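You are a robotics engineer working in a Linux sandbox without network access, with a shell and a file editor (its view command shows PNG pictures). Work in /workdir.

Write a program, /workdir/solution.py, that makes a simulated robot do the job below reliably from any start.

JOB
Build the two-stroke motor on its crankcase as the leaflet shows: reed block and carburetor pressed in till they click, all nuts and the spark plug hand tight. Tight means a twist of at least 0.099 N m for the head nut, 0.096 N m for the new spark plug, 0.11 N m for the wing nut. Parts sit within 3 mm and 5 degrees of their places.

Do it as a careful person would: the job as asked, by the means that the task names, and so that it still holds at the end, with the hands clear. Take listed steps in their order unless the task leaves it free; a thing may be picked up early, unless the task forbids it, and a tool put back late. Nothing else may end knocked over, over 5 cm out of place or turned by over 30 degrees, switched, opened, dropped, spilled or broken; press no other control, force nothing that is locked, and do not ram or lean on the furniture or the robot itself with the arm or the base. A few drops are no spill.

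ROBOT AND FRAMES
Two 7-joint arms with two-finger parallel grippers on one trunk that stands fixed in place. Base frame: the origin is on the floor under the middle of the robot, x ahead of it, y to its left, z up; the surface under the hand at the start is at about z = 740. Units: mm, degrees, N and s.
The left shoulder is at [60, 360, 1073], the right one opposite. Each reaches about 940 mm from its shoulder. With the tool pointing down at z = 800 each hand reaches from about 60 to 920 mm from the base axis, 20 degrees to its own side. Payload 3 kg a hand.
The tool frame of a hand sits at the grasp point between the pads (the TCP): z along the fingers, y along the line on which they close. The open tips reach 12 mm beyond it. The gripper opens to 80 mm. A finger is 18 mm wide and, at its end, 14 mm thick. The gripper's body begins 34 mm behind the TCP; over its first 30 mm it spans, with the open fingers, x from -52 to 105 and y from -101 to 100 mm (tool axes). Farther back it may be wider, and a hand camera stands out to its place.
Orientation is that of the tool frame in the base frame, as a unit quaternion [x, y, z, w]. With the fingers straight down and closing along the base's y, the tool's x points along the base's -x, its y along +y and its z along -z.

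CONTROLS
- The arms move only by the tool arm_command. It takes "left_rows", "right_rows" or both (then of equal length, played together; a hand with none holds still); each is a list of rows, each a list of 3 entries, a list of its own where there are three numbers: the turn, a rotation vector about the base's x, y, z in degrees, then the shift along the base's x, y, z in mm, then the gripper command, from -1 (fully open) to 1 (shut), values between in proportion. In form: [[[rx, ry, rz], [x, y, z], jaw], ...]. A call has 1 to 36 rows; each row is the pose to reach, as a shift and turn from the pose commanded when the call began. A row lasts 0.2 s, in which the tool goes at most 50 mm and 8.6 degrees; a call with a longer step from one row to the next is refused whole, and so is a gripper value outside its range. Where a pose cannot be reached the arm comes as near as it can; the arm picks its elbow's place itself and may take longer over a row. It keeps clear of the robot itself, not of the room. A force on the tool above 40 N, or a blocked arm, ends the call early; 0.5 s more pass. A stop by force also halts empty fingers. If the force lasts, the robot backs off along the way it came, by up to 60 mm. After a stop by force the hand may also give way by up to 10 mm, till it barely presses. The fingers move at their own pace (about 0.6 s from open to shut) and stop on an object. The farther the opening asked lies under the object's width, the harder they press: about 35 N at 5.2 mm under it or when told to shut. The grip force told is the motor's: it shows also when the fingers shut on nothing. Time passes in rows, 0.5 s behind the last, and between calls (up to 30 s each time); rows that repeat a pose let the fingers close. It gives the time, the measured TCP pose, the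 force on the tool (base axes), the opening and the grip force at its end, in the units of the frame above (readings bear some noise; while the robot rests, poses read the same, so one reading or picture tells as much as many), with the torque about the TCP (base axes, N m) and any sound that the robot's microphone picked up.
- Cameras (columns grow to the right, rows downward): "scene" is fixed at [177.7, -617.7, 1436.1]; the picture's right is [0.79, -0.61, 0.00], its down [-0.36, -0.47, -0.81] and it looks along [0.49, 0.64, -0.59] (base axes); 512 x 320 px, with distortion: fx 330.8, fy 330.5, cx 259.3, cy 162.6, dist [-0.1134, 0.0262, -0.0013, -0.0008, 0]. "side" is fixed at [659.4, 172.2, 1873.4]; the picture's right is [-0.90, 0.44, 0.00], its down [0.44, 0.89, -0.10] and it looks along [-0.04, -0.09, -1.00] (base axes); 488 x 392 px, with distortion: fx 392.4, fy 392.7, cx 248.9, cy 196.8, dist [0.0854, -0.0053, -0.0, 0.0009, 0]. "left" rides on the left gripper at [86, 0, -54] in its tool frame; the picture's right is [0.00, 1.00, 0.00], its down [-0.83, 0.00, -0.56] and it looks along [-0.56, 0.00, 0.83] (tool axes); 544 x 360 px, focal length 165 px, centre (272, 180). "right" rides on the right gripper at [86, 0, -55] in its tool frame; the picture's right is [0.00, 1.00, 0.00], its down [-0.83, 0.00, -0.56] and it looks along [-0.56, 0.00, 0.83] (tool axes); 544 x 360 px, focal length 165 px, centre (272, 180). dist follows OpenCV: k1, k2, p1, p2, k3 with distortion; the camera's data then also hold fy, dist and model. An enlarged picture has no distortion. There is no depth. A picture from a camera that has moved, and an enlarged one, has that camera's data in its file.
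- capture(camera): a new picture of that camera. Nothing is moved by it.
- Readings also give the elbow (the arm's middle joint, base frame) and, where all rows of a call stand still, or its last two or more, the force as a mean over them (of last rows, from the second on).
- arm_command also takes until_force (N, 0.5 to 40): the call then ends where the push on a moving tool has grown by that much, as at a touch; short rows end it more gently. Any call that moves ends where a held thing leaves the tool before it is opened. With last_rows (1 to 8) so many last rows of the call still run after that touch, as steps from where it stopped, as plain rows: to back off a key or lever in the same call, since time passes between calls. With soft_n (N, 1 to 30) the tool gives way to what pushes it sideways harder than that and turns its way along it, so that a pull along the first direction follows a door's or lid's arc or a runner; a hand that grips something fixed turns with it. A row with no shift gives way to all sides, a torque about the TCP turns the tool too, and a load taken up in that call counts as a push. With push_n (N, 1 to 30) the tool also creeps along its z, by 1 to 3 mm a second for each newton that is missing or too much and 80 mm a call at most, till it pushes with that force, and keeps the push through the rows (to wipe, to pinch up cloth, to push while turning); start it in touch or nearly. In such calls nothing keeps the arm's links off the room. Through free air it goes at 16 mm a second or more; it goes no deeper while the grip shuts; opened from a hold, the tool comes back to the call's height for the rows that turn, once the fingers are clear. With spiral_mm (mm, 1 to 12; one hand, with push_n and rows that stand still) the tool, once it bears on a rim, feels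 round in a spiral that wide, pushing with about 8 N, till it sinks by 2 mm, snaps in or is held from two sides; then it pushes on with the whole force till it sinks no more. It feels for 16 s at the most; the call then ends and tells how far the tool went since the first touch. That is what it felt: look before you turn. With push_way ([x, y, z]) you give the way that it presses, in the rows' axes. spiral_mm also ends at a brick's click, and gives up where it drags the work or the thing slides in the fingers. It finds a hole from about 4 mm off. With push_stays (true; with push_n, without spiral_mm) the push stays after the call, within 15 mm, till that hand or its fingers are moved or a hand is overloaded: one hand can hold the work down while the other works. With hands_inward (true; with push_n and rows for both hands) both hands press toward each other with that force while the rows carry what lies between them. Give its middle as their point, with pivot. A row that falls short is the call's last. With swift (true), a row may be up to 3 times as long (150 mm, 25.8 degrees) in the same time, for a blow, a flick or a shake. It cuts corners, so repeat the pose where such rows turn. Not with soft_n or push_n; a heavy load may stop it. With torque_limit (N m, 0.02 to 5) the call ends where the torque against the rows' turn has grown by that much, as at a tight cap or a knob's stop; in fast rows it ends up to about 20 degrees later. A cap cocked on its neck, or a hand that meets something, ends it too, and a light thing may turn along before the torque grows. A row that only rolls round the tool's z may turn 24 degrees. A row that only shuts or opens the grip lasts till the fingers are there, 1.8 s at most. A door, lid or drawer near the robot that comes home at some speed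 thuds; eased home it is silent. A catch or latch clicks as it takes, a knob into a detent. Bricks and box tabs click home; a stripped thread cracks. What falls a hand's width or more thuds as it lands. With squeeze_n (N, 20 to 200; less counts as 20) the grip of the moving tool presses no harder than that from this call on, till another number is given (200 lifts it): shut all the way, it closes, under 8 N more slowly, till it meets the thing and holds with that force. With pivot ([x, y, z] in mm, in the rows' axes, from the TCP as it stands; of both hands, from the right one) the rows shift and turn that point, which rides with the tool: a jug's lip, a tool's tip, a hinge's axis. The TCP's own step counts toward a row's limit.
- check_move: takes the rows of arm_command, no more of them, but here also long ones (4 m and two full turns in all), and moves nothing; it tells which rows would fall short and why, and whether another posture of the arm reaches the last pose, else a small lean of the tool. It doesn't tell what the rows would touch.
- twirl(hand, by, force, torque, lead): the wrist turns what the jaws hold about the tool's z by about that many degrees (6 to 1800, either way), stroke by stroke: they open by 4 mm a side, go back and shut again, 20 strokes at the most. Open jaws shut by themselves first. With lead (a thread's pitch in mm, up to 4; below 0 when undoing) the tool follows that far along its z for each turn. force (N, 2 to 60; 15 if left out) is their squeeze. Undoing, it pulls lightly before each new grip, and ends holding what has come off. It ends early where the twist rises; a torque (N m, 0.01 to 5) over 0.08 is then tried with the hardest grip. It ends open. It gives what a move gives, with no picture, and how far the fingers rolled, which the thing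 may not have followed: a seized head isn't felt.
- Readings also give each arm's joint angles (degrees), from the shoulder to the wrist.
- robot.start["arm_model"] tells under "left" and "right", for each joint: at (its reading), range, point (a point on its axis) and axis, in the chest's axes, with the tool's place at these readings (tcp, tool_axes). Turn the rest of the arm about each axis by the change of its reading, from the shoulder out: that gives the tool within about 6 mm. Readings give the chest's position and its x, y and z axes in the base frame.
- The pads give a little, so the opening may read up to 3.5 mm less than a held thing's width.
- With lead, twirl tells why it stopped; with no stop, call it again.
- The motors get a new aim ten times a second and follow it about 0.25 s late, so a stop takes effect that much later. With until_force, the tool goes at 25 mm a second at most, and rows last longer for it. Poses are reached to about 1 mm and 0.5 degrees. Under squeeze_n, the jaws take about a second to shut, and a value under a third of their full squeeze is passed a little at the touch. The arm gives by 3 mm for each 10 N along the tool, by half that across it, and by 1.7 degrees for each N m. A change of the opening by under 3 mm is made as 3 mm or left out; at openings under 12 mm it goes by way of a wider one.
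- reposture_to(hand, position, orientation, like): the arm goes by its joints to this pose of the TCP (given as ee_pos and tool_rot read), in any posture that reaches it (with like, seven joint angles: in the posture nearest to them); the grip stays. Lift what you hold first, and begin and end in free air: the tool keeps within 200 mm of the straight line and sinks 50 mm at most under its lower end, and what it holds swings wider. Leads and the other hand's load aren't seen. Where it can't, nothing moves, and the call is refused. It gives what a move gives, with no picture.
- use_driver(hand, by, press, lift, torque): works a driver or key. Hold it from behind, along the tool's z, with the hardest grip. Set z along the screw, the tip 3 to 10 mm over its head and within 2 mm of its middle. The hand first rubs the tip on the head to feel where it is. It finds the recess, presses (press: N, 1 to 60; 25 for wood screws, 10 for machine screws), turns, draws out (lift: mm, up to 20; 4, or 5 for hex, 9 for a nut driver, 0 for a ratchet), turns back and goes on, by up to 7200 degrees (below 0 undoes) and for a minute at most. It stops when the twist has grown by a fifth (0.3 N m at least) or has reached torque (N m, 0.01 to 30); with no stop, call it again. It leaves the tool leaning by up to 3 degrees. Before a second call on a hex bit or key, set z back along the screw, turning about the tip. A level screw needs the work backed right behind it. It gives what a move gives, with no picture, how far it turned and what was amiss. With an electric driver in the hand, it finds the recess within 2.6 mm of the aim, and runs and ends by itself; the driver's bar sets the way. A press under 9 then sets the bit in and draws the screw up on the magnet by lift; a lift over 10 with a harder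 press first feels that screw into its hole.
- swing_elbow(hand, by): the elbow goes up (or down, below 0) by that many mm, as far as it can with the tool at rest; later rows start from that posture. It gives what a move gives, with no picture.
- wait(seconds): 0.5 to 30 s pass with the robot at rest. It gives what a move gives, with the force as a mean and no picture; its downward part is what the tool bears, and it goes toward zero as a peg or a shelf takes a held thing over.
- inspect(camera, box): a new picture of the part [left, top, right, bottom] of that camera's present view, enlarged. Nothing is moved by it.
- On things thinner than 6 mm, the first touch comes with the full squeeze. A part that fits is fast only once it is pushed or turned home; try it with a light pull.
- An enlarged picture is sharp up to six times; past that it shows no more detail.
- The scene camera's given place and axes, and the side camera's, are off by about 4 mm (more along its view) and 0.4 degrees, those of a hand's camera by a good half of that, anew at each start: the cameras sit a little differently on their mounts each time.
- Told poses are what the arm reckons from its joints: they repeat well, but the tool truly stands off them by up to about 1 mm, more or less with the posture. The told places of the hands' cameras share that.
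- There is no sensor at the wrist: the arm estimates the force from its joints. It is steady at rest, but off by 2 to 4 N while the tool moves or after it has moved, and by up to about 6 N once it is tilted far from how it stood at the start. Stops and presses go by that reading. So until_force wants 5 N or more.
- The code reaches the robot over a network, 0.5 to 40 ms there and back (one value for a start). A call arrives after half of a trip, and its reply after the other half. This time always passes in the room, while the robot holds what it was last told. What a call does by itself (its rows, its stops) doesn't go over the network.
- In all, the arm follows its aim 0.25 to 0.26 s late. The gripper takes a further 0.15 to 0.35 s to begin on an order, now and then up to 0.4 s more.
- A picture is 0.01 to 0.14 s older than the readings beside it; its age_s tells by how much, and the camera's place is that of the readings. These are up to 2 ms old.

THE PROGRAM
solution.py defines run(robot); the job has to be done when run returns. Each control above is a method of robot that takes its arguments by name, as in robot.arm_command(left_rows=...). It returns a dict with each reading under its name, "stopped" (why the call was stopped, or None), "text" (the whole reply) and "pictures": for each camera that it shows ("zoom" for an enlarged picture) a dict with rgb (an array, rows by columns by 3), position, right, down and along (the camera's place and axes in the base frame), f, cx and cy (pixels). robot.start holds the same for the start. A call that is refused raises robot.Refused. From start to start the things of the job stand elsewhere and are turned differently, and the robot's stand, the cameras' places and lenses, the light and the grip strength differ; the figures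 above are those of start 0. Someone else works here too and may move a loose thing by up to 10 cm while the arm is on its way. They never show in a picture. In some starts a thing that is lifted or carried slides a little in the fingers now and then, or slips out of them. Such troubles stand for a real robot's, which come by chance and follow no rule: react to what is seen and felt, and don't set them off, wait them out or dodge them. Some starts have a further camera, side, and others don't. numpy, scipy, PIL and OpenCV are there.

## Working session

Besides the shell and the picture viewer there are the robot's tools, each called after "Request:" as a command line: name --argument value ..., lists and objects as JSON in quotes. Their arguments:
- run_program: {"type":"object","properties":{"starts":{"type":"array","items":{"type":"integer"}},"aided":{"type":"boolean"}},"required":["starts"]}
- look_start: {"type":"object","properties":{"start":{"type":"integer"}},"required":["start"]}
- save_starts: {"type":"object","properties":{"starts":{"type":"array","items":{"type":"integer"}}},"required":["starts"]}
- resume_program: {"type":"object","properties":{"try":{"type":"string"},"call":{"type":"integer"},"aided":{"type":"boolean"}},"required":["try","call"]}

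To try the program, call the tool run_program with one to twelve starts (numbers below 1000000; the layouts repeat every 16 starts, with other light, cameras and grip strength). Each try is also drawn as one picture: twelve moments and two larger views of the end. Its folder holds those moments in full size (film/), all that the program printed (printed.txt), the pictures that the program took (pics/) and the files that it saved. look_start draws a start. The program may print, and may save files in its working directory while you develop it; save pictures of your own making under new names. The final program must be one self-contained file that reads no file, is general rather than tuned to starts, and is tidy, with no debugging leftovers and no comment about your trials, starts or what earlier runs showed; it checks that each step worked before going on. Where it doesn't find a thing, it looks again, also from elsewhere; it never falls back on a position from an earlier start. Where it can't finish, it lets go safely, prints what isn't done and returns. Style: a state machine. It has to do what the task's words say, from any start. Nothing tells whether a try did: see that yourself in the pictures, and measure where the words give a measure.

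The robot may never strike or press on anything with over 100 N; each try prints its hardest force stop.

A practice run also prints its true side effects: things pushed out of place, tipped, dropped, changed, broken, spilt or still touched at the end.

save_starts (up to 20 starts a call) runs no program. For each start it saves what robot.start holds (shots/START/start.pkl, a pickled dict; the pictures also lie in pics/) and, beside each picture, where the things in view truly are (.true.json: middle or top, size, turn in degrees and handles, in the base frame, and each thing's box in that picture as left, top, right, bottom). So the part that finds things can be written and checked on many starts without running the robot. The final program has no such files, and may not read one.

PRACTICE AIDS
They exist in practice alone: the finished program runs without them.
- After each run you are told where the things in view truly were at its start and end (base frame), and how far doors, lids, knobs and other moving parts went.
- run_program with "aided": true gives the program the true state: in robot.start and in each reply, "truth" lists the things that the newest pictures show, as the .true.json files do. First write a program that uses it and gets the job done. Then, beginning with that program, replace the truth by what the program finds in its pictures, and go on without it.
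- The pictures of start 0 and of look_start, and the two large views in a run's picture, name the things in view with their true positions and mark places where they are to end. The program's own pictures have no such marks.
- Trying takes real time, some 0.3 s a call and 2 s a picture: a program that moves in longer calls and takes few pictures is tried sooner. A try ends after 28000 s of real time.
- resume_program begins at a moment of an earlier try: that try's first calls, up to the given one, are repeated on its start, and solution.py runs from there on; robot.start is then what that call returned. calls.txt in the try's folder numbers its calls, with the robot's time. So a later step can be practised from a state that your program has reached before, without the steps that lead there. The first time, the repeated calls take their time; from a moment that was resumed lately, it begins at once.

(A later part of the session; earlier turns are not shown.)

```bash
cd /workdir; ls; ls dev; wc -l dev/*.py; cat dev/p1_geo.py
```

```text
dev
pics
runs
shots
solution.py
start0
base0.py
lib.py
m1.py
m2.py
m3.py
m4.py
m5.py
m6.py
m7.py
measure.py
mont.py
p1_geo.py
p2_view.py
p3_shapes.py
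pic.py
t1.py
   36 dev/base0.py
    4 dev/lib.py
   19 dev/m1.py
   30 dev/m2.py
   38 dev/m3.py
   37 dev/m4.py
   18 dev/m5.py
   10 dev/m6.py
   22 dev/m7.py
   52 dev/measure.py
   12 dev/mont.py
  169 dev/p1_geo.py
  242 dev/p2_view.py
   98 dev/p3_shapes.py
   19 dev/pic.py
   17 dev/t1.py
  823 total
import itertools
import math

import cv2
import numpy as np
from scipy.spatial.transform import Rotation

UP = np.array([0.0, 0.0, 1.0])


# ---------------------------------------------------------------- frames

def frame(shift=(0, 0, 0), yaw=0.0, pitch=0.0, roll=0.0):
    """A 4 x 4 pose from a place and turns (degrees) about z, then the new y, then the new x."""
    pose = np.eye(4)
    pose[:3, :3] = Rotation.from_euler("ZYX", [yaw, pitch, roll], degrees=True).as_matrix()
    pose[:3, 3] = shift
    return pose


def inverse(pose):
    out = np.eye(4)
    out[:3, :3] = pose[:3, :3].T
    out[:3, 3] = -pose[:3, :3].T @ pose[:3, 3]
    return out


def apply(pose, points):
    return np.asarray(points, float) @ pose[:3, :3].T + pose[:3, 3]


def shifted(pose, by):
    out = pose.copy()
    out[:3, 3] += by
    return out


def nudged(pose, step):
    """The pose shifted by step[:3] and turned in place by the rotation vector step[3:] (radians)."""
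    out = shifted(pose, step[:3])
    out[:3, :3] = Rotation.from_rotvec(step[3:]).as_matrix() @ pose[:3, :3]
    return out


def turn_between(start, end):
    """The rotation vector (degrees, outer axes) that turns one pose into the other."""
    return Rotation.from_matrix(end[:3, :3] @ start[:3, :3].T).as_rotvec(degrees=True)


def yaw_of(pose):
    return math.degrees(math.atan2(pose[1, 0], pose[0, 0]))


def tilt_of(pose):
    return math.degrees(math.acos(min(1.0, max(-1.0, pose[2, 2]))))


def wrapped(angle, period=360.0):
    return (angle + period / 2) % period - period / 2


def norm(vector):
    return float(np.linalg.norm(vector))


def unit(vectors):
    return vectors / np.maximum(np.linalg.norm(vectors, axis=-1, keepdims=True), 1e-9)


# ---------------------------------------------------------------- shapes

class Solid:
    """An upright prism whose outline is a rectangle with round corners; a disc is all corner."""

    def __init__(self, half_x, half_y, corner, low, high, at=(0, 0), pose=None):
        self.half = np.array([half_x, half_y, (high - low) / 2], float)
        self.corner = corner
        self.pose = frame((at[0], at[1], (low + high) / 2))
        if pose is not None:
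            self.pose = pose @ self.pose

    def placed(self, pose):
        return Solid(*self.half[:2], self.corner, -self.half[2], self.half[2], pose=pose @ self.pose)

    def distance(self, points):
        """Signed distance of points from the surface."""
        local = np.abs(apply(inverse(self.pose), points)) - self.half
        flat = local[..., :2] + self.corner
        across = np.linalg.norm(np.maximum(flat, 0), axis=-1) + np.minimum(flat.max(-1), 0) - self.corner
        both = np.stack([across, local[..., 2]], -1)
        return np.linalg.norm(np.maximum(both, 0), axis=-1) + np.minimum(both.max(-1), 0)

    def hides(self, points, eye):
        """Which of the points lie behind this solid as seen from the eye."""
        to_local = inverse(self.pose)
        start = apply(to_local, points)
        way = apply(to_local, eye) - start
        way[np.abs(way) < 1e-9] = 1e-9
        ends = np.stack([(-self.half - start) / way, (self.half - start) / way])
        enter, leave = np.maximum(ends.min(0).max(1), 0), np.minimum(ends.max(0).min(1), 1)
        hidden = np.zeros(len(start), bool)
        crossing = np.flatnonzero(enter < leave)
        if len(crossing):
            steps = enter[crossing, None] + (leave - enter)[crossing, None] * np.linspace(0.03, 0.97, 9)
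            inside = start[crossing, None] + steps[..., None] * way[crossing, None]
            hidden[crossing] = self.distance(apply(self.pose, inside)).min(1) < -0.25
        return hidden


def disc(radius, low, high, at=(0, 0)):
    return Solid(radius, radius, radius, low, high, at)


def edge_rows(points, tangents, radius=0.0):
    """Edge samples as rows: place, tangent, the side it is seen from (zero for all) and a rod's signed radius."""
    count = len(points)
    return np.column_stack([points, unit(tangents), np.zeros((count, 3)), np.full(count, radius)])


def ring(radius, z, at=(0, 0), count=24):
    angles = np.linspace(0, 2 * np.pi, count, endpoint=False)
    cos, sin = np.cos(angles), np.sin(angles)
    return edge_rows(np.column_stack([at[0] + radius * cos, at[1] + radius * sin, np.full(count, z)]),
                     np.column_stack([-sin, cos, 0 * cos]))


def line(start, end, count, radius=0.0):
    start, end = np.array(start, float), np.array(end, float)
    steps = (np.arange(count)[:, None] + 0.5) / count
    return edge_rows(start + steps * (end - start), np.tile(end - start, (count, 1)), radius)


def rod(radius, low, high, at=(0, 0), count=6):
    return np.vstack([line((*at, low), (*at, high), count, side * radius) for side in (-1, 1)])


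def polygon(corners, z, trim, count):
    corners = np.column_stack([corners, np.full(len(corners), z)])
    return np.vstack([line(a + trim * unit(b - a), b - trim * unit(b - a), count)
                      for a, b in zip(corners, np.roll(corners, -1, axis=0))])


def rectangle(half_x, half_y, corner, z, at=(0, 0), count=12):
    return polygon(np.array([(1, 1), (-1, 1), (-1, -1), (1, -1)]) * (half_x, half_y) + at, z, corner, count)


def hexagon_corners(flats):
    angles = np.radians(30 + 60 * np.arange(6))
    return np.column_stack([np.cos(angles), np.sin(angles)]) * flats / math.sqrt(3)


def hexagon(flats, z, count=5):
    return polygon(hexagon_corners(flats), z, 0.06 * flats, count)


def near(edges, side=1):
    """Of a level outline, only the half that lies toward the eye."""
    out = edges.copy()
    out[:, 6:9] = side * np.cross(edges[:, 3:6], UP)
    return out


def far(edges):
    return near(edges, -1)


def moved_edges(edges, pose):
    turn = pose[:3, :3].T
    return np.column_stack([apply(pose, edges[:, :3]), edges[:, 3:6] @ turn, edges[:, 6:9] @ turn, edges[:, 9]])
```

```bash
cd /workdir; cat dev/p2_view.py
```

```text
# ---------------------------------------------------------------- pictures

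class View:
    """A hand camera's picture, its corrected pose and the edge fields that shapes are matched against."""

    def __init__(self, picture, correction):
        axes = np.column_stack([picture["right"], picture["down"], picture["along"]])
        self.told = np.eye(4)
        self.told[:3, :3] = Rotation.from_matrix(axes).as_matrix()
        self.told[:3, 3] = picture["position"]
        self.pose = self.told @ correction
        self.focal = float(picture["f"])
        self.centre = np.array([picture["cx"], picture["cy"]], float) - 0.5
        self.rgb = np.asarray(picture["rgb"], np.float32)[..., :3]
        self.size = np.array(self.rgb.shape[1::-1])
        self.blockers = []
        mix = np.array([[0.3, 0.5, 0.2], [1.2, -1.2, 0.0], [0.6, 0.6, -1.2]], np.float32)
        self.tones = cv2.GaussianBlur(np.log(self.rgb + 25) @ mix.T, (0, 0), 0.8)
        self.tones[..., 1:] = cv2.GaussianBlur(self.tones[..., 1:], (0, 0), 0.8)
        self.grain = float(np.median(np.linalg.norm(self.tones[:, 2:] - self.tones[:, :-2], axis=-1))) / 2 + 0.001
        self.fields = {}

    @property
    def eye(self):
        return self.pose[:3, 3]

    def project(self, points):
        local = apply(inverse(self.pose), points)
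        return self.centre + self.focal * local[..., :2] / np.maximum(local[..., 2:], 1.0)

    def frames(self, points, border=4):
        pixels = self.project(points)
        return np.all((pixels > border) & (pixels < self.size - 1 - border), axis=-1)

    def unhidden(self, points, solids=()):
        seen = np.ones(len(points), bool)
        for solid in itertools.chain(solids, self.blockers):
            if seen.any():
                seen[seen] = ~solid.hides(points[seen], self.eye)
        return seen

    def facing(self, edges):
        return edges[np.sum(edges[:, 6:9] * (self.eye - edges[:, :3]), axis=1) >= 0]

    def seen(self, shape, pose, framed=True):
        """The shape's edge samples that this view can show, and their share of those that face it."""
        edges = self.facing(moved_edges(shape.edges, pose))
        points = self.outline(edges)[0]
        keep = self.frames(points) if framed else np.ones(len(points), bool)
        keep[keep] = self.unhidden(points[keep], shape.placed(pose))
        return edges[keep], keep.mean()

    def outline(self, edges):
        """Where edge samples lie as seen from here: places, pixels and the edges' normals in the picture."""
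        points, tangents, radius = edges[:, :3], edges[:, 3:6], edges[:, 9:]
        side = np.cross(tangents, points - self.eye)
        share = np.minimum(np.abs(radius) / np.maximum(np.linalg.norm(side, axis=1, keepdims=True), 1e-6), 0.9)
        toward = unit(np.cross(tangents, side))
        points = points + radius * np.sqrt(1 - share ** 2) * unit(side) + np.abs(radius) * share * toward
        pixels = self.project(points)
        along = unit(self.project(points + 0.1 * tangents) - pixels)
        return points, pixels, np.column_stack([-along[:, 1], along[:, 0]])

    def field(self, blur):
        """Per pixel, how clearly an edge runs there and which way, as a complex number of the doubled angle."""
        if blur not in self.fields:
            self.fields[blur] = edge_field(self.tones, blur)
        return self.fields[blur]

    def colour(self, points):
        return sample(self.rgb, self.project(points)[None])[0]

    def nearest_edges(self, pixels, normals, reach):
        """For each sample the offset along its normal to the likeliest edge, and that edge's weight."""
        steps = np.arange(-2 * reach - 1.5, 2 * reach + 1.6, 0.5)
        along = np.column_stack([normals[:, 1], -normals[:, 0]])
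        spots = pixels[:, None] + steps[None, :, None] * normals[:, None]
        profile = sum(sample(self.tones, spots + side * along[:, None]) for side in (-2, -1, 0, 1, 2)) / 5
        slope = np.linalg.norm(profile[:, 2:] - profile[:, :-2], axis=-1)
        before, middle, after = slope[:, :-2], slope[:, 1:-1], slope[:, 2:]
        peaks = np.where((middle >= before) & (middle > after), middle, 0)
        best = np.argmax(np.sqrt(peaks) * np.exp(-0.5 * (steps[2:-2] / reach) ** 2), axis=1)
        a, b, c, peak = (values[np.arange(len(best)), best] for values in (before, middle, after, peaks))
        offset = steps[2:-2][best] + 0.25 * np.clip((a - c) / np.minimum(a - 2 * b + c, -1e-9), -2, 2)
        return offset, peak ** 2 / (peak ** 2 + (2.5 * self.grain + 0.004) ** 2)


def sample(image, pixels):
    pixels = np.clip(pixels, -1e4, 1e4).astype(np.float32)
    return cv2.remap(image, pixels[..., 0], pixels[..., 1], cv2.INTER_LINEAR, borderMode=cv2.BORDER_REPLICATE)


def edge_field(tones, blur):
    smooth = cv2.GaussianBlur(tones, (0, 0), 0.6 * blur)
    dx = cv2.Sobel(smooth, cv2.CV_32F, 1, 0, scale=0.125)
    dy = cv2.Sobel(smooth, cv2.CV_32F, 0, 1, scale=0.125)
    parts = np.stack([(dx * dx - dy * dy).sum(-1), (2 * dx * dy).sum(-1), (dx * dx + dy * dy).sum(-1)], -1)
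    parts = cv2.GaussianBlur(parts, (0, 0), 0.6 * blur)
    floor = 6 * float(np.percentile(parts[..., 2], 35)) + (0.012 / blur) ** 2
    around = cv2.GaussianBlur(parts[..., 2], (0, 0), 2.5 * blur)
    return parts[..., :2] / (parts[..., 2:] + 0.35 * around[..., None] + floor)


def doubled(normals):
    return np.stack([normals[..., 0] ** 2 - normals[..., 1] ** 2, 2 * normals[..., 0] * normals[..., 1]], -1)


# ---------------------------------------------------------------- matching shapes to pictures

def match(view, shape, pose, shifts, blur):
    """How well the picture bears out the shape's edges at the pose moved by each of the shifts (up to 1)."""
    edges, share = view.seen(shape, pose, framed=False)
    scores = np.zeros(len(shifts))
    if len(edges) < 8:
        return scores
    points, _, normals = view.outline(edges)
    local = apply(inverse(view.pose), points).astype(np.float32)
    moves = (shifts @ view.pose[:3, :3]).astype(np.float32)
    wanted, field = doubled(normals).astype(np.float32), view.field(blur)

    def total(chosen, samples):
        x, y, z = (moves[chosen, None, axis] + local[None, samples, axis] for axis in range(3))
        scale = np.float32(view.focal) / np.maximum(z, 1)
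        found = cv2.remap(field, x * scale + np.float32(view.centre[0]), y * scale + np.float32(view.centre[1]),
                          cv2.INTER_LINEAR)
        return found.reshape(len(found), -1) @ wanted[samples].ravel()

    chosen = np.arange(len(shifts))
    if len(shifts) > 400:
        chosen = np.argsort(-total(chosen, slice(0, None, max(1, len(edges) // 22))))[:200]
    scores[chosen] = total(chosen, slice(None)) / len(edges)
    return scores * min(1.0, share / shape.usual_share)


def blur_for(view, place, step):
    pixels = step * view.focal / max(apply(inverse(view.pose), place)[2], 30.0)
    return min((1.2, 1.7, 2.4, 3.4, 4.8, 6.8), key=lambda blur: abs(math.log(blur / (0.7 * pixels))))


def grid(half, step, axes=(0, 1)):
    marks = np.arange(-int(half / step), int(half / step) + 1) * step
    shifts = np.zeros((len(marks) ** 2, 3))
    shifts[:, axes[0]], shifts[:, axes[1]] = (values.ravel() for values in np.meshgrid(marks, marks))
    return shifts


def turned(pose, yaw):
    return nudged(pose, np.array([0, 0, 0, 0, 0, math.radians(yaw)]))


def yaw_steps(shape, step, span=360.0):
    count = math.ceil(min(span, shape.period) / math.degrees(1.3 * step / shape.radius))
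    return (np.arange(count) - count // 2) * min(span, shape.period) / count if shape.period else [0.0]


def peaks(view, shape, pose, half, step, span=360.0, count=1):
    """The best matching poses within a square about the pose, as (score, pose)."""
    shifts, yaws = grid(half, step), yaw_steps(shape, step, span)
    blur = blur_for(view, pose[:3, 3], step)
    scores = np.array([match(view, shape, turned(pose, yaw), shifts, blur) for yaw in yaws])
    best, found = scores.max(0), []
    for _ in range(count):
        index = int(np.argmax(best))
        found.append((best[index], shifted(turned(pose, yaws[np.argmax(scores[:, index])]), shifts[index])))
        best = np.where(np.linalg.norm(shifts - shifts[index], axis=1) < max(0.5 * shape.radius, 6), -1, best)
    return found


def edge_equations(view, shape, pose, reach):
    """Linear equations that tie small changes of the shape's pose and of the camera's to the edges found."""
    edges, _ = view.seen(shape, pose)
    if len(edges) < 6:
        return np.zeros((0, 12)), np.zeros(0), np.zeros(0)
    points, pixels, normals = view.outline(edges)
    offsets, weights = view.nearest_edges(pixels, normals, reach)
    local = apply(inverse(view.pose), points)
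    by_local = np.column_stack([normals, -np.sum(normals * local[:, :2], axis=1) / local[:, 2]])
    by_local *= view.focal / local[:, 2:]
    by_outer = by_local @ view.pose[:3, :3].T
    rows = np.hstack([by_outer, np.cross(points - pose[:3, 3], by_outer), -by_local, -np.cross(local, by_local)])
    return rows, offsets, weights


def solve_robustly(rows, offsets, weights, stiffness, slack, scale):
    """Least squares that plays stray edges down, with springs that pull the unknowns toward `slack`."""
    step = np.zeros(len(slack))
    for _ in range(6):
        trust = weights / (1 + ((offsets - rows @ step) / scale) ** 2)
        weighted = rows.T * trust
        step = np.linalg.solve(weighted @ rows + np.diag(stiffness), weighted @ offsets + stiffness * slack)
    return step


def springs(spread):
    return 1 / np.r_[spread[:3], np.radians(spread[3:])] ** 2


def pose_error(pose, goal):
    return np.r_[goal[:3, 3] - pose[:3, 3], np.radians(turn_between(pose, goal))]


def fit(views, shape, pose, spread, reaches=(5, 4, 3, 2, 1.5), expected=None):
    """The pose at which the shape's edges lie on the pictures'; spread tells how far each of the six
    coordinates (mm, degrees) may stray from the expected pose."""
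    expected = pose if expected is None else expected
    for reach in reaches:
        rows, offsets, weights = map(np.concatenate, zip(*(edge_equations(view, shape, pose, reach) for view in views)))
        step = solve_robustly(rows[:, :6], offsets, weights, springs(spread), pose_error(pose, expected), max(reach / 2.5, 0.6))
        pose = nudged(pose, step)
    return pose


def clarity(view, shape, pose):
    """How well one view bears out a fitted pose, up to 1; None where it shows too little of the shape."""
    edges, share = view.seen(shape, pose)
    if share < 0.6 * shape.usual_share or len(edges) < 12:
        return None
    _, pixels, normals = view.outline(edges)
    return float(np.mean(np.sum(sample(view.field(1.2), pixels[None])[0] * doubled(normals), axis=1)))


def calibrate(views, shape, pose):
    """The camera's offset on its mount and the shape's pose that make views from all round agree."""
    correction, strays = np.eye(4), np.zeros((len(views), 3))
    stiffness = np.r_[springs(np.array([50, 50, 50, 0.05, 0.05, 20])), 4 * springs(np.array([2.5] * 3 + [0.25] * 3)),
                      np.full(strays.size, 4 / 0.15 ** 2)]
    for reach in (10, 8, 6, 4, 3, 2, 1.5, 1.5):
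        blocks = []
        for index, view in enumerate(views):
            rows, offsets, weights = edge_equations(view, shape, pose, reach)
            own = np.zeros((len(rows), strays.size))
            own[:, 3 * index:3 * index + 3] = -rows[:, :3]
            blocks.append((np.hstack([rows, own]), offsets, weights))
        slack = np.r_[np.zeros(3), np.cross(pose[:3, 2], UP), pose_error(correction, np.eye(4)), -strays.ravel()]
        step = solve_robustly(*map(np.concatenate, zip(*blocks)), stiffness, slack, max(reach / 2.5, 0.6))
        pose, correction = nudged(pose, step[:6]), correction @ nudged(np.eye(4), step[6:12])
        strays += step[12:].reshape(-1, 3)
        for view, stray in zip(views, strays):
            view.pose = shifted(view.told @ correction, stray)
    return correction, pose
```

```bash
cd /workdir; cat dev/p3_shapes.py; cat dev/base0.py; cat dev/pic.py; cat dev/lib.py; cat dev/mont.py; cat dev/t1.py
```

```text
# ---------------------------------------------------------------- the things on the bench

class Shape:
    """A thing's edges and solids about its own origin, which lies on its axis in the face it sits on."""

    def __init__(self, edges, solids, period, step, usual_share=0.7):
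        self.edges, self.solids = np.vstack(edges), solids
        self.period, self.step, self.usual_share = period, step, usual_share
        self.radius = float(np.linalg.norm(self.edges[:, :2], axis=1).max())

    def placed(self, pose):
        return [solid.placed(pose) for solid in self.solids]


STUDS = [(x, y) for x in (-27.0, 27.0) for y in (-20.0, 20.0)]
STUD_TOP = 92.0
DECK_HEIGHT = 80.0
PORT = (102.0, 0.0)
RACK_HEIGHT = 26.0


def through_hole(radius, height, at=(0, 0), count=14):
    return np.vstack([near(ring(radius, height, at, count)), far(ring(radius, 0, at, count))])


def wing_edges():
    angles = np.radians(np.linspace(-10, 170, 12))
    across, up = 10.7 + 5.0 * np.cos(angles), 12.9 + 5.2 * np.sin(angles)
    return np.vstack([edge_rows(np.column_stack([side * across, np.full(12, face), up]),
                                np.column_stack([-side * np.sin(angles), np.zeros(12), np.cos(angles)]))
                      for side in (-1, 1) for face in (-1.1, 1.1)])


def upright_corners(flats, low, high, count=4):
    return np.vstack([line((*corner, low), (*corner, high), count) for corner in hexagon_corners(flats)])


def leaflet_shape():
    lean = frame((0, 0, 4), roll=-30)
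    corners = apply(lean, [(-210, 0, 0), (210, 0, 0), (210, 0, 300), (-210, 0, 300)])
    return Shape([line(a, b, count) for a, b, count in zip(corners, np.roll(corners, -1, 0), (40, 20, 10, 20))],
                 [Solid(211, 4, 0, -3, 300, (0, 4), lean)], 360, 5.0, 0.5)


CRANKCASE = Shape(
    [rectangle(88, 33, 14, 0, (42, 0), 16), rectangle(14.3, 11.3, 1, 0, PORT, 7), rectangle(115, 62, 3, -76, (40, 0), 16),
     far(ring(15.5, 33.3)), *(rod(2.68, 4, 76, stud, 9) for stud in STUDS), *(rod(2.95, 80, 90, stud, 4) for stud in STUDS)],
    [Solid(88, 33, 13, -76, 0, (42, 0)), Solid(115, 62, 0, -80, -76, (40, 0)), disc(17.7, 0, 31),
     Solid(32, 12, 0, -70, -8, (0, 45)), Solid(32, 15, 0, -70, -8, (0, -48)),
     *(disc(2.65, 0, STUD_TOP, stud) for stud in STUDS)], 360, 4.0, 0.6)
LEAFLET = leaflet_shape()
GASKET = Shape(
    [far(rectangle(39, 29, 7, 1.5)), near(rectangle(39, 29, 7, 0)), through_hole(18.1, 1.5, count=36),
     *(through_hole(3.33, 1.5, stud, 12) for stud in STUDS)],
    [Solid(39, 29, 6, 0.7, 0.8)], 180, 2.5)
CYLINDER = Shape(
    [rectangle(39, 29, 7, 52), ring(18, 52, count=30), *(ring(3.1, 52, stud, 10) for stud in STUDS),
     near(rectangle(39, 28.7, 7, 0, count=8)), line((-52, -20, 32), (-52, 20, 32), 8), line((-55, -20, 32), (-55, 20, 32), 8)],
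    [Solid(39, 29, 6, 0, 52), Solid(8, 20, 0, 8, 32, (-47, 0))], 360, 2.5)
HEAD = Shape(
    [*(ring(3.15, 24, stud, 12) for stud in STUDS), *(far(ring(7.5, 24, stud, 18)) for stud in STUDS),
     ring(5.1, 27, count=16), far(ring(10.3, 26)), near(rectangle(39, 29, 7, 0, count=8))],
    [Solid(39, 29, 6, 0, 24), disc(10, 24, 27)], 180, 1.6)
WASHER = Shape(
    [far(ring(7.15, 3.1)), near(ring(7.15, 0.3)), near(ring(3.6, 3.5, count=16)), far(ring(3.2, 3.0, count=16))],
    [disc(7.1, 0, 3.2)], 0, 1.1)
NUT = Shape(
    [hexagon(13, 12), ring(3.2, 12, count=18), near(hexagon(13, 0, 2)), upright_corners(13, 1, 11, 2)],
    [disc(6.9, 0, 12)], 60, 1.1)
PLUG = Shape(
    [hexagon(16, 21.6, 3), near(hexagon(16, 12.2, 3)), rod(7.75, 1, 11, count=4), near(ring(7.75, 0, count=18)),
     rod(5.45, 24, 34, count=5), rod(5.0, 37, 47, count=3), rod(3, 49, 54.5, count=4), far(ring(2.9, 55.5, count=10))],
    [disc(5, -10, 0), disc(7.7, 0, 12), disc(8.3, 12, 21.6), disc(5.3, 21.6, 47), disc(3, 47, 56)], 60, 1.5)
REED = Shape(
    [ring(15.4, 21, count=30), ring(10.3, 21), near(ring(15.5, 16.3)), near(ring(15.5, 11)),
     far(rectangle(21, 17.8, 5, 9, count=8)), near(rectangle(21, 17.8, 5, 0, count=8))],
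    [Solid(14, 11, 0, -20, 0), Solid(21, 18, 4, 0, 9), disc(15.4, 9, 21)], 180, 1.8)
CARBURETOR = Shape(
    [rod(2.27, 46, 70, count=6), rod(2.4, 74, 83, count=3), ring(14, 42, count=28), ring(10, 42), ring(4.8, 42, count=12),
     rod(14, 2, 40), near(ring(14, 0)), ring(14.8, 29.7, (26, 0), 28), near(ring(14.8, 22.8, (26, 0))),
     near(ring(13.7, 6.9, (26, 0)))],
    [disc(10, -10, 0), disc(14, 0, 42), disc(2.3, 42, 85), disc(14.8, 22.8, 29.7, (26, 0)), disc(13.7, 6, 23, (26, 0)),
     Solid(5, 2.5, 0, 23.5, 28.5, (45, 0)), Solid(3.5, 5, 0, 12, 35, (-17.5, 0))], 360, 2.0)
DISH = Shape(
    [far(ring(28, 10.7, count=48)), near(ring(27.9, 0, count=48)), near(ring(25, 10.7, count=24))],
    [disc(27.9, 0, 10.7)], 0, 2.0)
FILTER = Shape(
    [far(ring(23.5, 27.3, count=44)), ring(12.9, 27.3, count=28), near(ring(23.45, 0.3, count=44))],
    [disc(23.4, 0, 27.3)], 0, 2.0)
COVER = Shape(
    [far(ring(27.9, 8.8, count=48)), near(ring(27.9, 0, count=48)), near(ring(3.5, 9.7, count=14)), far(ring(2.9, 9.1, count=14))],
    [disc(27.9, 0, 9.2)], 0, 2.0)
WING_NUT = Shape(
    [far(ring(6.2, 8.8, count=20)), near(ring(6.2, 0, count=14)), near(ring(3.3, 9, count=14)),
     far(ring(2.7, 8.4, count=14)), wing_edges()],
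    [disc(6.1, 0, 8.4), *(Solid(4.3, 1.1, 0, 6, 16.5, (side * 10.5, 0)) for side in (-1, 1))], 180, 1.1)
import math, pickle
import numpy as np, cv2
from scipy.spatial.transform import Rotation as Rot

DOWN = np.array([[-1.,0,0],[0,1,0],[0,0,-1]])
def rz(d): return Rot.from_euler('z', d, degrees=True).as_matrix()
def ry(d): return Rot.from_euler('y', d, degrees=True).as_matrix()
def rx(d): return Rot.from_euler('x', d, degrees=True).as_matrix()

class Rig:
    def __init__(s, robot):
        s.r = robot; s.last = robot.start; s.jaw = {'left':-1.,'right':-1.}; s.n=0; s.saved=[]
    def pose(s, h):
        return np.array(s.last[h+'_ee_pos'], float), Rot.from_quat(s.last[h+'_tool_rot']).as_matrix()
    def cmd(s, h, rows, **kw):
        s.last = s.r.arm_command(**{h+'_rows': rows}, **kw)
        if s.last['stopped']: print('STOPPED', s.last['stopped'])
        return s.last
    def move(s, h, p=None, R=None, jaw=None, step=45., astep=8., **kw):
        p0, R0 = s.pose(h)
        if jaw is not None: s.jaw[h] = jaw
        d = np.zeros(3) if p is None else np.array(p, float)-p0
        w = np.zeros(3) if R is None else Rot.from_matrix(R@R0.T).as_rotvec(degrees=True)
        n = max(1, math.ceil(np.linalg.norm(d)/step), math.ceil(np.linalg.norm(w)/astep))
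        rows = [[(w*k/n).tolist(), (d*k/n).tolist(), s.jaw[h]] for k in range(1,n+1)]
        return s.cmd(h, rows, **kw)
    def zoom(s, cam, box):
        r = s.r.inspect(camera=cam, box=[float(b) for b in box]); return r['pictures']['zoom']
    def zoom_at(s, h, P, z=6):
        p, R = s.pose(h)
        c = p + R@np.array([86,0,-54.5]); q = R.T@(np.array(P,float)-c)
        x = q[1]; y = q@np.array([-0.8265,0,-0.563]); zz = q@np.array([-0.563,0,0.8265])
        u = 272+164.9*x/zz; v = 180+164.9*y/zz
        w, hh = 272/z, 180/z
        u = np.clip(u,w,544-w); v=np.clip(v,hh,360-hh)
        return s.zoom(h, [u-w,v-hh,u+w,v+hh])
import json, glob, numpy as np, cv2
def load(path):
    d=json.load(open(path[:-4]+'.json'))
    p={k:(np.array(v,float) if isinstance(v,list) else v) for k,v in d.items()}
    p['rgb']=cv2.imread(path)[:,:,::-1].copy(); p['path']=path
    return p
def pics(run, kind='zoom'):
    d=glob.glob(f'/workdir/runs/{run:03d}_*')[0]
    return [load(f) for f in sorted(glob.glob(f'{d}/pics/*_{kind}.png'))]
def ray(p,u,v):
    d=p['along']+p['right']*(u-p['cx'])/p['f']+p['down']*(v-p['cy'])/p.get('fy',p['f'])
    return d/np.linalg.norm(d)
def onz(p,u,v,z):
    d=ray(p,u,v); return p['position']+d*(z-p['position'][2])/d[2]
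def tri(obs):
    A=np.zeros((3,3));b=np.zeros(3)
    for p,u,v in obs:
        d=ray(p,u,v);M=np.eye(3)-np.outer(d,d);A+=M;b+=M@p['position']
    return np.linalg.solve(A,b)
exec(open('/workdir/dev/measure.py').read()); exec(open('/workdir/dev/p3_shapes.py').read())
import pickle, time
def dshape(v,shape,pose,scale=1.0,img=None,col=(0,255,0)): return draw(v,moved_edges(shape.edges,pose),shape.placed(pose),scale,img,col)
def desc(p): return f'({p[0,3]:.1f},{p[1,3]:.1f},{p[2,3]:.1f}) yaw {yaw_of(p):.1f} tilt {tilt_of(p):.1f}'
import sys, cv2, numpy as np, glob
# usage: mont.py out cols rot(0/1) scale files...
out, cols, rot, sc = sys.argv[1], int(sys.argv[2]), int(sys.argv[3]), float(sys.argv[4])
ims=[]
for f in sys.argv[5:]:
    im=cv2.imread(f)
    if rot: im=im[::-1,::-1].copy()
    im=cv2.resize(im,(int(544*sc),int(360*sc)),interpolation=cv2.INTER_CUBIC if sc>1 else cv2.INTER_AREA)
    cv2.putText(im,f.split('/')[-1][:-4],(3,12),0,0.4,(0,255,255),1)
    ims.append(im)
while len(ims)%cols: ims.append(np.zeros_like(ims[0]))
cv2.imwrite(out,np.vstack([np.hstack(ims[i:i+cols]) for i in range(0,len(ims),cols)]))
exec(open('/workdir/dev/lib.py').read())
ims=[]
for s in range(16):
    d=pickle.load(open(f'/workdir/shots/{s}/start.pkl','rb')); t=time.time()
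    vs=[View(d['pictures'][h],np.eye(4)) for h in('left','right')]
    c=[]
    for v in vs:
        for x in (660,780):
            for y in range(-240,241,120):
                c+=[(sc,p,v) for sc,p in peaks(v,CRANKCASE,frame((x,y,820),-90),60,4,120)]
    c.sort(key=lambda q:-q[0])
    p=fit([c[0][2]],CRANKCASE,c[0][1],np.array([9,9,1,.01,.01,9]),(3,2,1.5))
    L=[(sc,q,v) for v in vs for x in(860,980) for y in (-60,60,180,300) for sc,q in peaks(v,LEAFLET,frame((x,p[1,3]+y,740),-90),60,5,50)]
    L.sort(key=lambda q:-q[0]); q=fit([L[0][2]],LEAFLET,L[0][1],np.array([9,9,1,.01,.01,9]),(3,2,1.5))
    print(s,desc(p),np.array([k[0] for k in c[:4]]),round(clarity(c[0][2],CRANKCASE,p),2),'|',desc(q),np.array([k[0] for k in L[:3]]),round(time.time()-t,1))
    if s<6: ims.append(dshape(vs[0],LEAFLET,q,1.2,dshape(vs[0],CRANKCASE,p,1.2)))
sheet(ims,'pics/m.png',3)
```

View /workdir/start0/pics/000_scene.png

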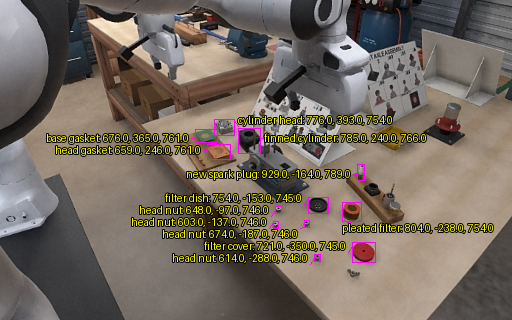

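```bash
cd /workdir; ls runs; ls runs/005*; cat dev/measure.py; cat solution.py | tail -80; ls pics; ls shots/0 shots/0/pics; cat shots/0/pics/000_left.true.json | head -50
```

```text
002_start0
003_start0
004_start0
005_start0
006_start16
calls.txt
film
film.png
pics
printed.txt
solution.py
# dev tool: fit shape parameters, poses and the camera correction over many views
import sys; sys.path.insert(0,'/workdir/dev')
exec(open('/workdir/dev/p1_geo.py').read()); exec(open('/workdir/dev/p2_view.py').read())
from pic import *
from scipy.optimize import least_squares
np.set_printoptions(precision=2,suppress=True,linewidth=180)
def _vis(v,E,S=()):
    f=np.sum(E[:,6:9]*(v.eye-E[:,:3]),axis=1)>=0; P=v.outline(E)[0]
    return f&v.frames(P)&v.unhidden(P,S)
View.visible=_vis
def corr(d): return nudged(np.eye(4), np.r_[d[:3], np.radians(d[3:6])])
def draw(v, edges, solids=(), scale=2, img=None, col=(0,255,0)):
    im = cv2.resize(v.rgb[:,:,::-1].astype(np.uint8),None,fx=scale,fy=scale,interpolation=cv2.INTER_CUBIC) if img is None else img
    P,px,n = v.outline(edges); ok=v.visible(edges,solids)
    for q in px[ok]: cv2.circle(im,tuple(np.round(((q+.5)*scale-.5)*16).astype(int)),16,col,-1,cv2.LINE_AA,4)
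    return im
def sheet(ims, out, cols=2, flip=True):
    ims=[i[::-1,::-1] if flip else i for i in ims]
    while len(ims)%cols: ims.append(np.zeros_like(ims[0]))
    cv2.imwrite(out,np.vstack([np.hstack(ims[i:i+cols]) for i in range(0,len(ims),cols)]))
def bundle(views, build, par, free, cal, cal_free=False, reaches=(10,7,5,3,2,2), per_view=0.15, quiet=False, kin=None):
    """build(par)->(edges, solids) in part frame; par has x,y,z,yaw"""
    par=dict(par); cal=np.array(cal,float); off=np.zeros((len(views),3))
    def unpack(x):
        p=dict(par); p.update(zip(free,x[:len(free)])); k=len(free)
        c=x[k:k+6] if cal_free else cal
        return p,c,x[k+6:].reshape(-1,3)
    def world(p):
        e,s=build(p); T=frame((p['x'],p['y'],p['z']),p['yaw'],p.get('pitch',0),p.get('roll',0)); return moved_edges(e,T),[q.placed(T) for q in s]
    def setv(c,o):
        K=corr(c)
        for v,d in zip(views,o): v.pose=shifted(v.told@K,d)
    x=np.r_[[par[k] for k in free],cal,off.ravel()]
    for reach in reaches:
        p,c,o=unpack(x); setv(c,o); E,S=world(p); obs=[]
        for v in views:
            P,px,n=v.outline(E); ok=np.flatnonzero(v.visible(E,S))
            d,w=v.nearest_edges(px[ok],n[ok],reach); obs.append((ok,px[ok]+d[:,None]*n[ok],n[ok],np.sqrt(w)))
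        def res(x, split=False):
            p,c,o=unpack(x); setv(c,o); E,_=world(p); r=[]
            for v,(ok,q,n,w) in zip(views,obs):
                e=((v.outline(E[ok])[1]-q)*n).sum(1)
                s=max(reach/3,.6)
                r.append(e if split else w*np.sign(e)*s*np.sqrt(np.log1p((e/s)**2))/1.0)
            if split: return r
            return np.concatenate(r+[o.ravel()/per_view*2, x[len(free):len(free)+6]/np.array([3,3,3,.3,.3,.3])*2, (x[:len(free)]-[par[k] for k in free])*0.01])
        x=least_squares(res,x,max_nfev=8,x_scale='jac').x
    r=res(x,True); p,c,o=unpack(x)
    if not quiet:
        print({k:round(float(p[k]),2) for k in free}); print(' cal',c,' med res',np.array([np.median(np.abs(e)) for e in r]), 'offs',np.linalg.norm(o,axis=1))
    E,S=world(p)
    return p,c,E,S
import math, pickle
import numpy as np, cv2
from scipy.spatial.transform import Rotation as Rot

DOWN = np.array([[-1.,0,0],[0,1,0],[0,0,-1]])
def rz(d): return Rot.from_euler('z', d, degrees=True).as_matrix()
def ry(d): return Rot.from_euler('y', d, degrees=True).as_matrix()
def rx(d): return Rot.from_euler('x', d, degrees=True).as_matrix()

class Rig:
    def __init__(s, robot):
        s.r = robot; s.last = robot.start; s.jaw = {'left':-1.,'right':-1.}; s.n=0; s.saved=[]
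    def pose(s, h):
        return np.array(s.last[h+'_ee_pos'], float), Rot.from_quat(s.last[h+'_tool_rot']).as_matrix()
    def cmd(s, h, rows, **kw):
        s.last = s.r.arm_command(**{h+'_rows': rows}, **kw)
        if s.last['stopped']: print('STOPPED', s.last['stopped'])
        return s.last
    def move(s, h, p=None, R=None, jaw=None, step=45., astep=8., **kw):
        p0, R0 = s.pose(h)
        if jaw is not None: s.jaw[h] = jaw
        d = np.zeros(3) if p is None else np.array(p, float)-p0
        w = np.zeros(3) if R is None else Rot.from_matrix(R@R0.T).as_rotvec(degrees=True)
        n = max(1, math.ceil(np.linalg.norm(d)/step), math.ceil(np.linalg.norm(w)/astep))
        rows = [[(w*k/n).tolist(), (d*k/n).tolist(), s.jaw[h]] for k in range(1,n+1)]
        return s.cmd(h, rows, **kw)
    def zoom(s, cam, box):
        r = s.r.inspect(camera=cam, box=[float(b) for b in box]); return r['pictures']['zoom']
    def zoom_at(s, h, P, z=6):
        p, R = s.pose(h)
        c = p + R@np.array([86,0,-54.5]); q = R.T@(np.array(P,float)-c)
        x = q[1]; y = q@np.array([-0.8265,0,-0.563]); zz = q@np.array([-0.563,0,0.8265])
        u = 272+164.9*x/zz; v = 180+164.9*y/zz
        w, hh = 272/z, 180/z
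        u = np.clip(u,w,544-w); v=np.clip(v,hh,360-hh)
        return s.zoom(h, [u-w,v-hh,u+w,v+hh])
def run(robot):
    np.set_printoptions(precision=2,suppress=True,linewidth=200)
    g = Rig(robot)
    g.move('left',[720,90,980],rz(-90)@DOWN)
    h='left'
    def st(tag):
        p,R=g.pose(h); print(tag,p-p0,Rot.from_matrix(R@R0.T).as_rotvec(degrees=True),g.last[h+'_wrist_force'],g.last['time'],g.last[h+'_joint angles'])
    p0,R0=g.pose(h)
    for k in range(2):
        g.last=robot.wait(seconds=1); st('wait')
    c=np.zeros(3)
    for d in [[.3,0,0]]*4+[[-.3,0,0]]*4+[[0,.3,0]]*3+[[0,-.3,0]]*3+[[0,0,0]]*2+[[0,0,-2]]*3+[[0,0,6]]+[[0,0,-20],[0,0,20],[20,0,0],[-20,0,0],[0,20,0],[0,-20,0]]:
        c+=d
        g.cmd(h,[[[0,0,0],list(map(float,d)),-1]]); st(str(c))
    g.cmd(h,[[[0,0,0],[0,0,-2.*k],-1] for k in range(1,11)]); st('slow down')
    g.cmd(h,[[[0,0,0],[0,0,0],-1]]*4); st('still')
    g.cmd(h,[[[0,0,0],[0,0,2.*k],-1] for k in range(1,11)]+[[[0,0,0],[0,0,20],-1]]*3); st('slow up')
    for j in (0,0.5,0.6,1,-1):
        g.cmd(h,[[[0,0,0],[0,0,0],j]]); print(j,g.last['left_finger_gap'],g.last['left_finger_force'],g.last['time'])
    # look at the left gripper with the right camera
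    g.move('left',[560,130,1000],rz(0)@DOWN)
    Rr=rz(90)@ry(-50)@DOWN
    g.move('right',[560,-120,1060],Rr)
    for yaw in (0,-45,-90,90):
        g.move('left',[560,130,1000],rz(yaw)@DOWN)
        print(yaw,g.pose('left'))
        g.zoom_at('right',[560,130,1050],2.2)
m.png
scenes.png
shots/0:
pics
start.pkl

shots/0/pics:
000_left.json
000_left.png
000_left.true.json
000_right.json
000_right.png
000_right.true.json
000_scene.json
000_scene.png
000_scene.true.json
000_side.json
000_side.png
000_side.true.json
{"time_s": 0.0, "things": [{"name": "base gasket", "centre": [676.0, 365.0, 761.0], "size": [78.0, 58.0, 2.0], "yaw": -98.0, "tilt": 0, "foot_top_z": [760.0, 762.0], "box": [305, 166, 336, 186]}, {"name": "finned cylinder", "centre": [785.0, 240.0, 766.0], "size": [94.0, 58.0, 52.0], "yaw": -101.0, "tilt": 0, "foot_top_z": [740.0, 792.0], "box": [261, 192, 292, 219]}, {"name": "head gasket", "centre": [659.0, 246.0, 761.0], "size": [78.0, 58.0, 2.0], "yaw": -98.0, "tilt": 0, "foot_top_z": [760.0, 762.0], "box": [265, 161, 295, 181]}, {"name": "cylinder head", "centre": [776.0, 393.0, 754.0], "size": [78.0, 58.0, 28.0], "yaw": -99.0, "tilt": 0, "foot_top_z": [740.0, 768.0], "box": [309, 190, 337, 210]}, {"name": "head washer", "centre": [607.0, 390.0, 760.0], "size": [14.0, 14.0, 4.0], "yaw": -98.0, "tilt": 0, "foot_top_z": [758.0, 762.0]}, {"name": "head washer", "centre": [599.0, 340.0, 760.0], "size": [14.0, 14.0, 4.0], "yaw": -98.0, "tilt": 0, "foot_top_z": [758.0, 762.0]}, {"name": "head washer", "centre": [592.0, 291.0, 760.0], "size": [14.0, 14.0, 4.0], "yaw": -98.0, "tilt": 0, "foot_top_z": [758.0, 762.0]}, {"name": "head washer", "centre": [585.0, 241.0, 760.0], "size": [14.0, 14.0, 4.0], "yaw": -98.0, "tilt": 0, "foot_top_z": [758.0, 762.0]}, {"name": "filter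 dish", "centre": [754.0, -153.0, 745.0], "size": [56.0, 56.0, 11.0], "yaw": -104.0, "tilt": 0, "foot_top_z": [740.0, 751.0], "box": [145, 186, 165, 202]}, {"name": "pleated filter", "centre": [804.0, -238.0, 754.0], "size": [47.0, 45.0, 28.0], "yaw": -108.0, "tilt": 0, "foot_top_z": [740.0, 768.0], "box": [124, 199, 145, 215]}, {"name": "filter cover", "centre": [721.0, -350.0, 745.0], "size": [56.0, 56.0, 10.0], "yaw": -101.0, "tilt": 0, "foot_top_z": [740.0, 750.0], "box": [76, 178, 100, 194]}, {"name": "head nut", "centre": [603.0, -137.0, 746.0], "size": [13.0, 15.0, 12.0], "yaw": -53.0, "tilt": 0, "foot_top_z": [740.0, 752.0], "box": [135, 148, 143, 154]}, {"name": "head nut", "centre": [674.0, -187.0, 746.0], "size": [13.0, 15.0, 12.0], "yaw": -42.0, "tilt": 0, "foot_top_z": [740.0, 752.0], "box": [129, 170, 137, 176]}, {"name": "head nut", "centre": [648.0, -97.0, 746.0], "size": [13.0, 15.0, 12.0], "yaw": -31.0, "tilt": 0, "foot_top_z": [740.0, 752.0], "box": [156, 163, 164, 169]}, {"name": "head nut", "centre": [614.0, -288.0, 746.0], "size": [13.0, 15.0, 12.0], "yaw": -33.0, "tilt": 0, "foot_top_z": [740.0, 752.0], "box": [81, 152, 91, 158]}, {"name": "new spark plug", "centre": [929.0, -164.0, 789.0], "size": [18.0, 16.0, 66.0], "yaw": -106.0, "tilt": 0, "foot_top_z": [756.0, 822.0], "box": [158, 233, 170, 248]}]}
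```

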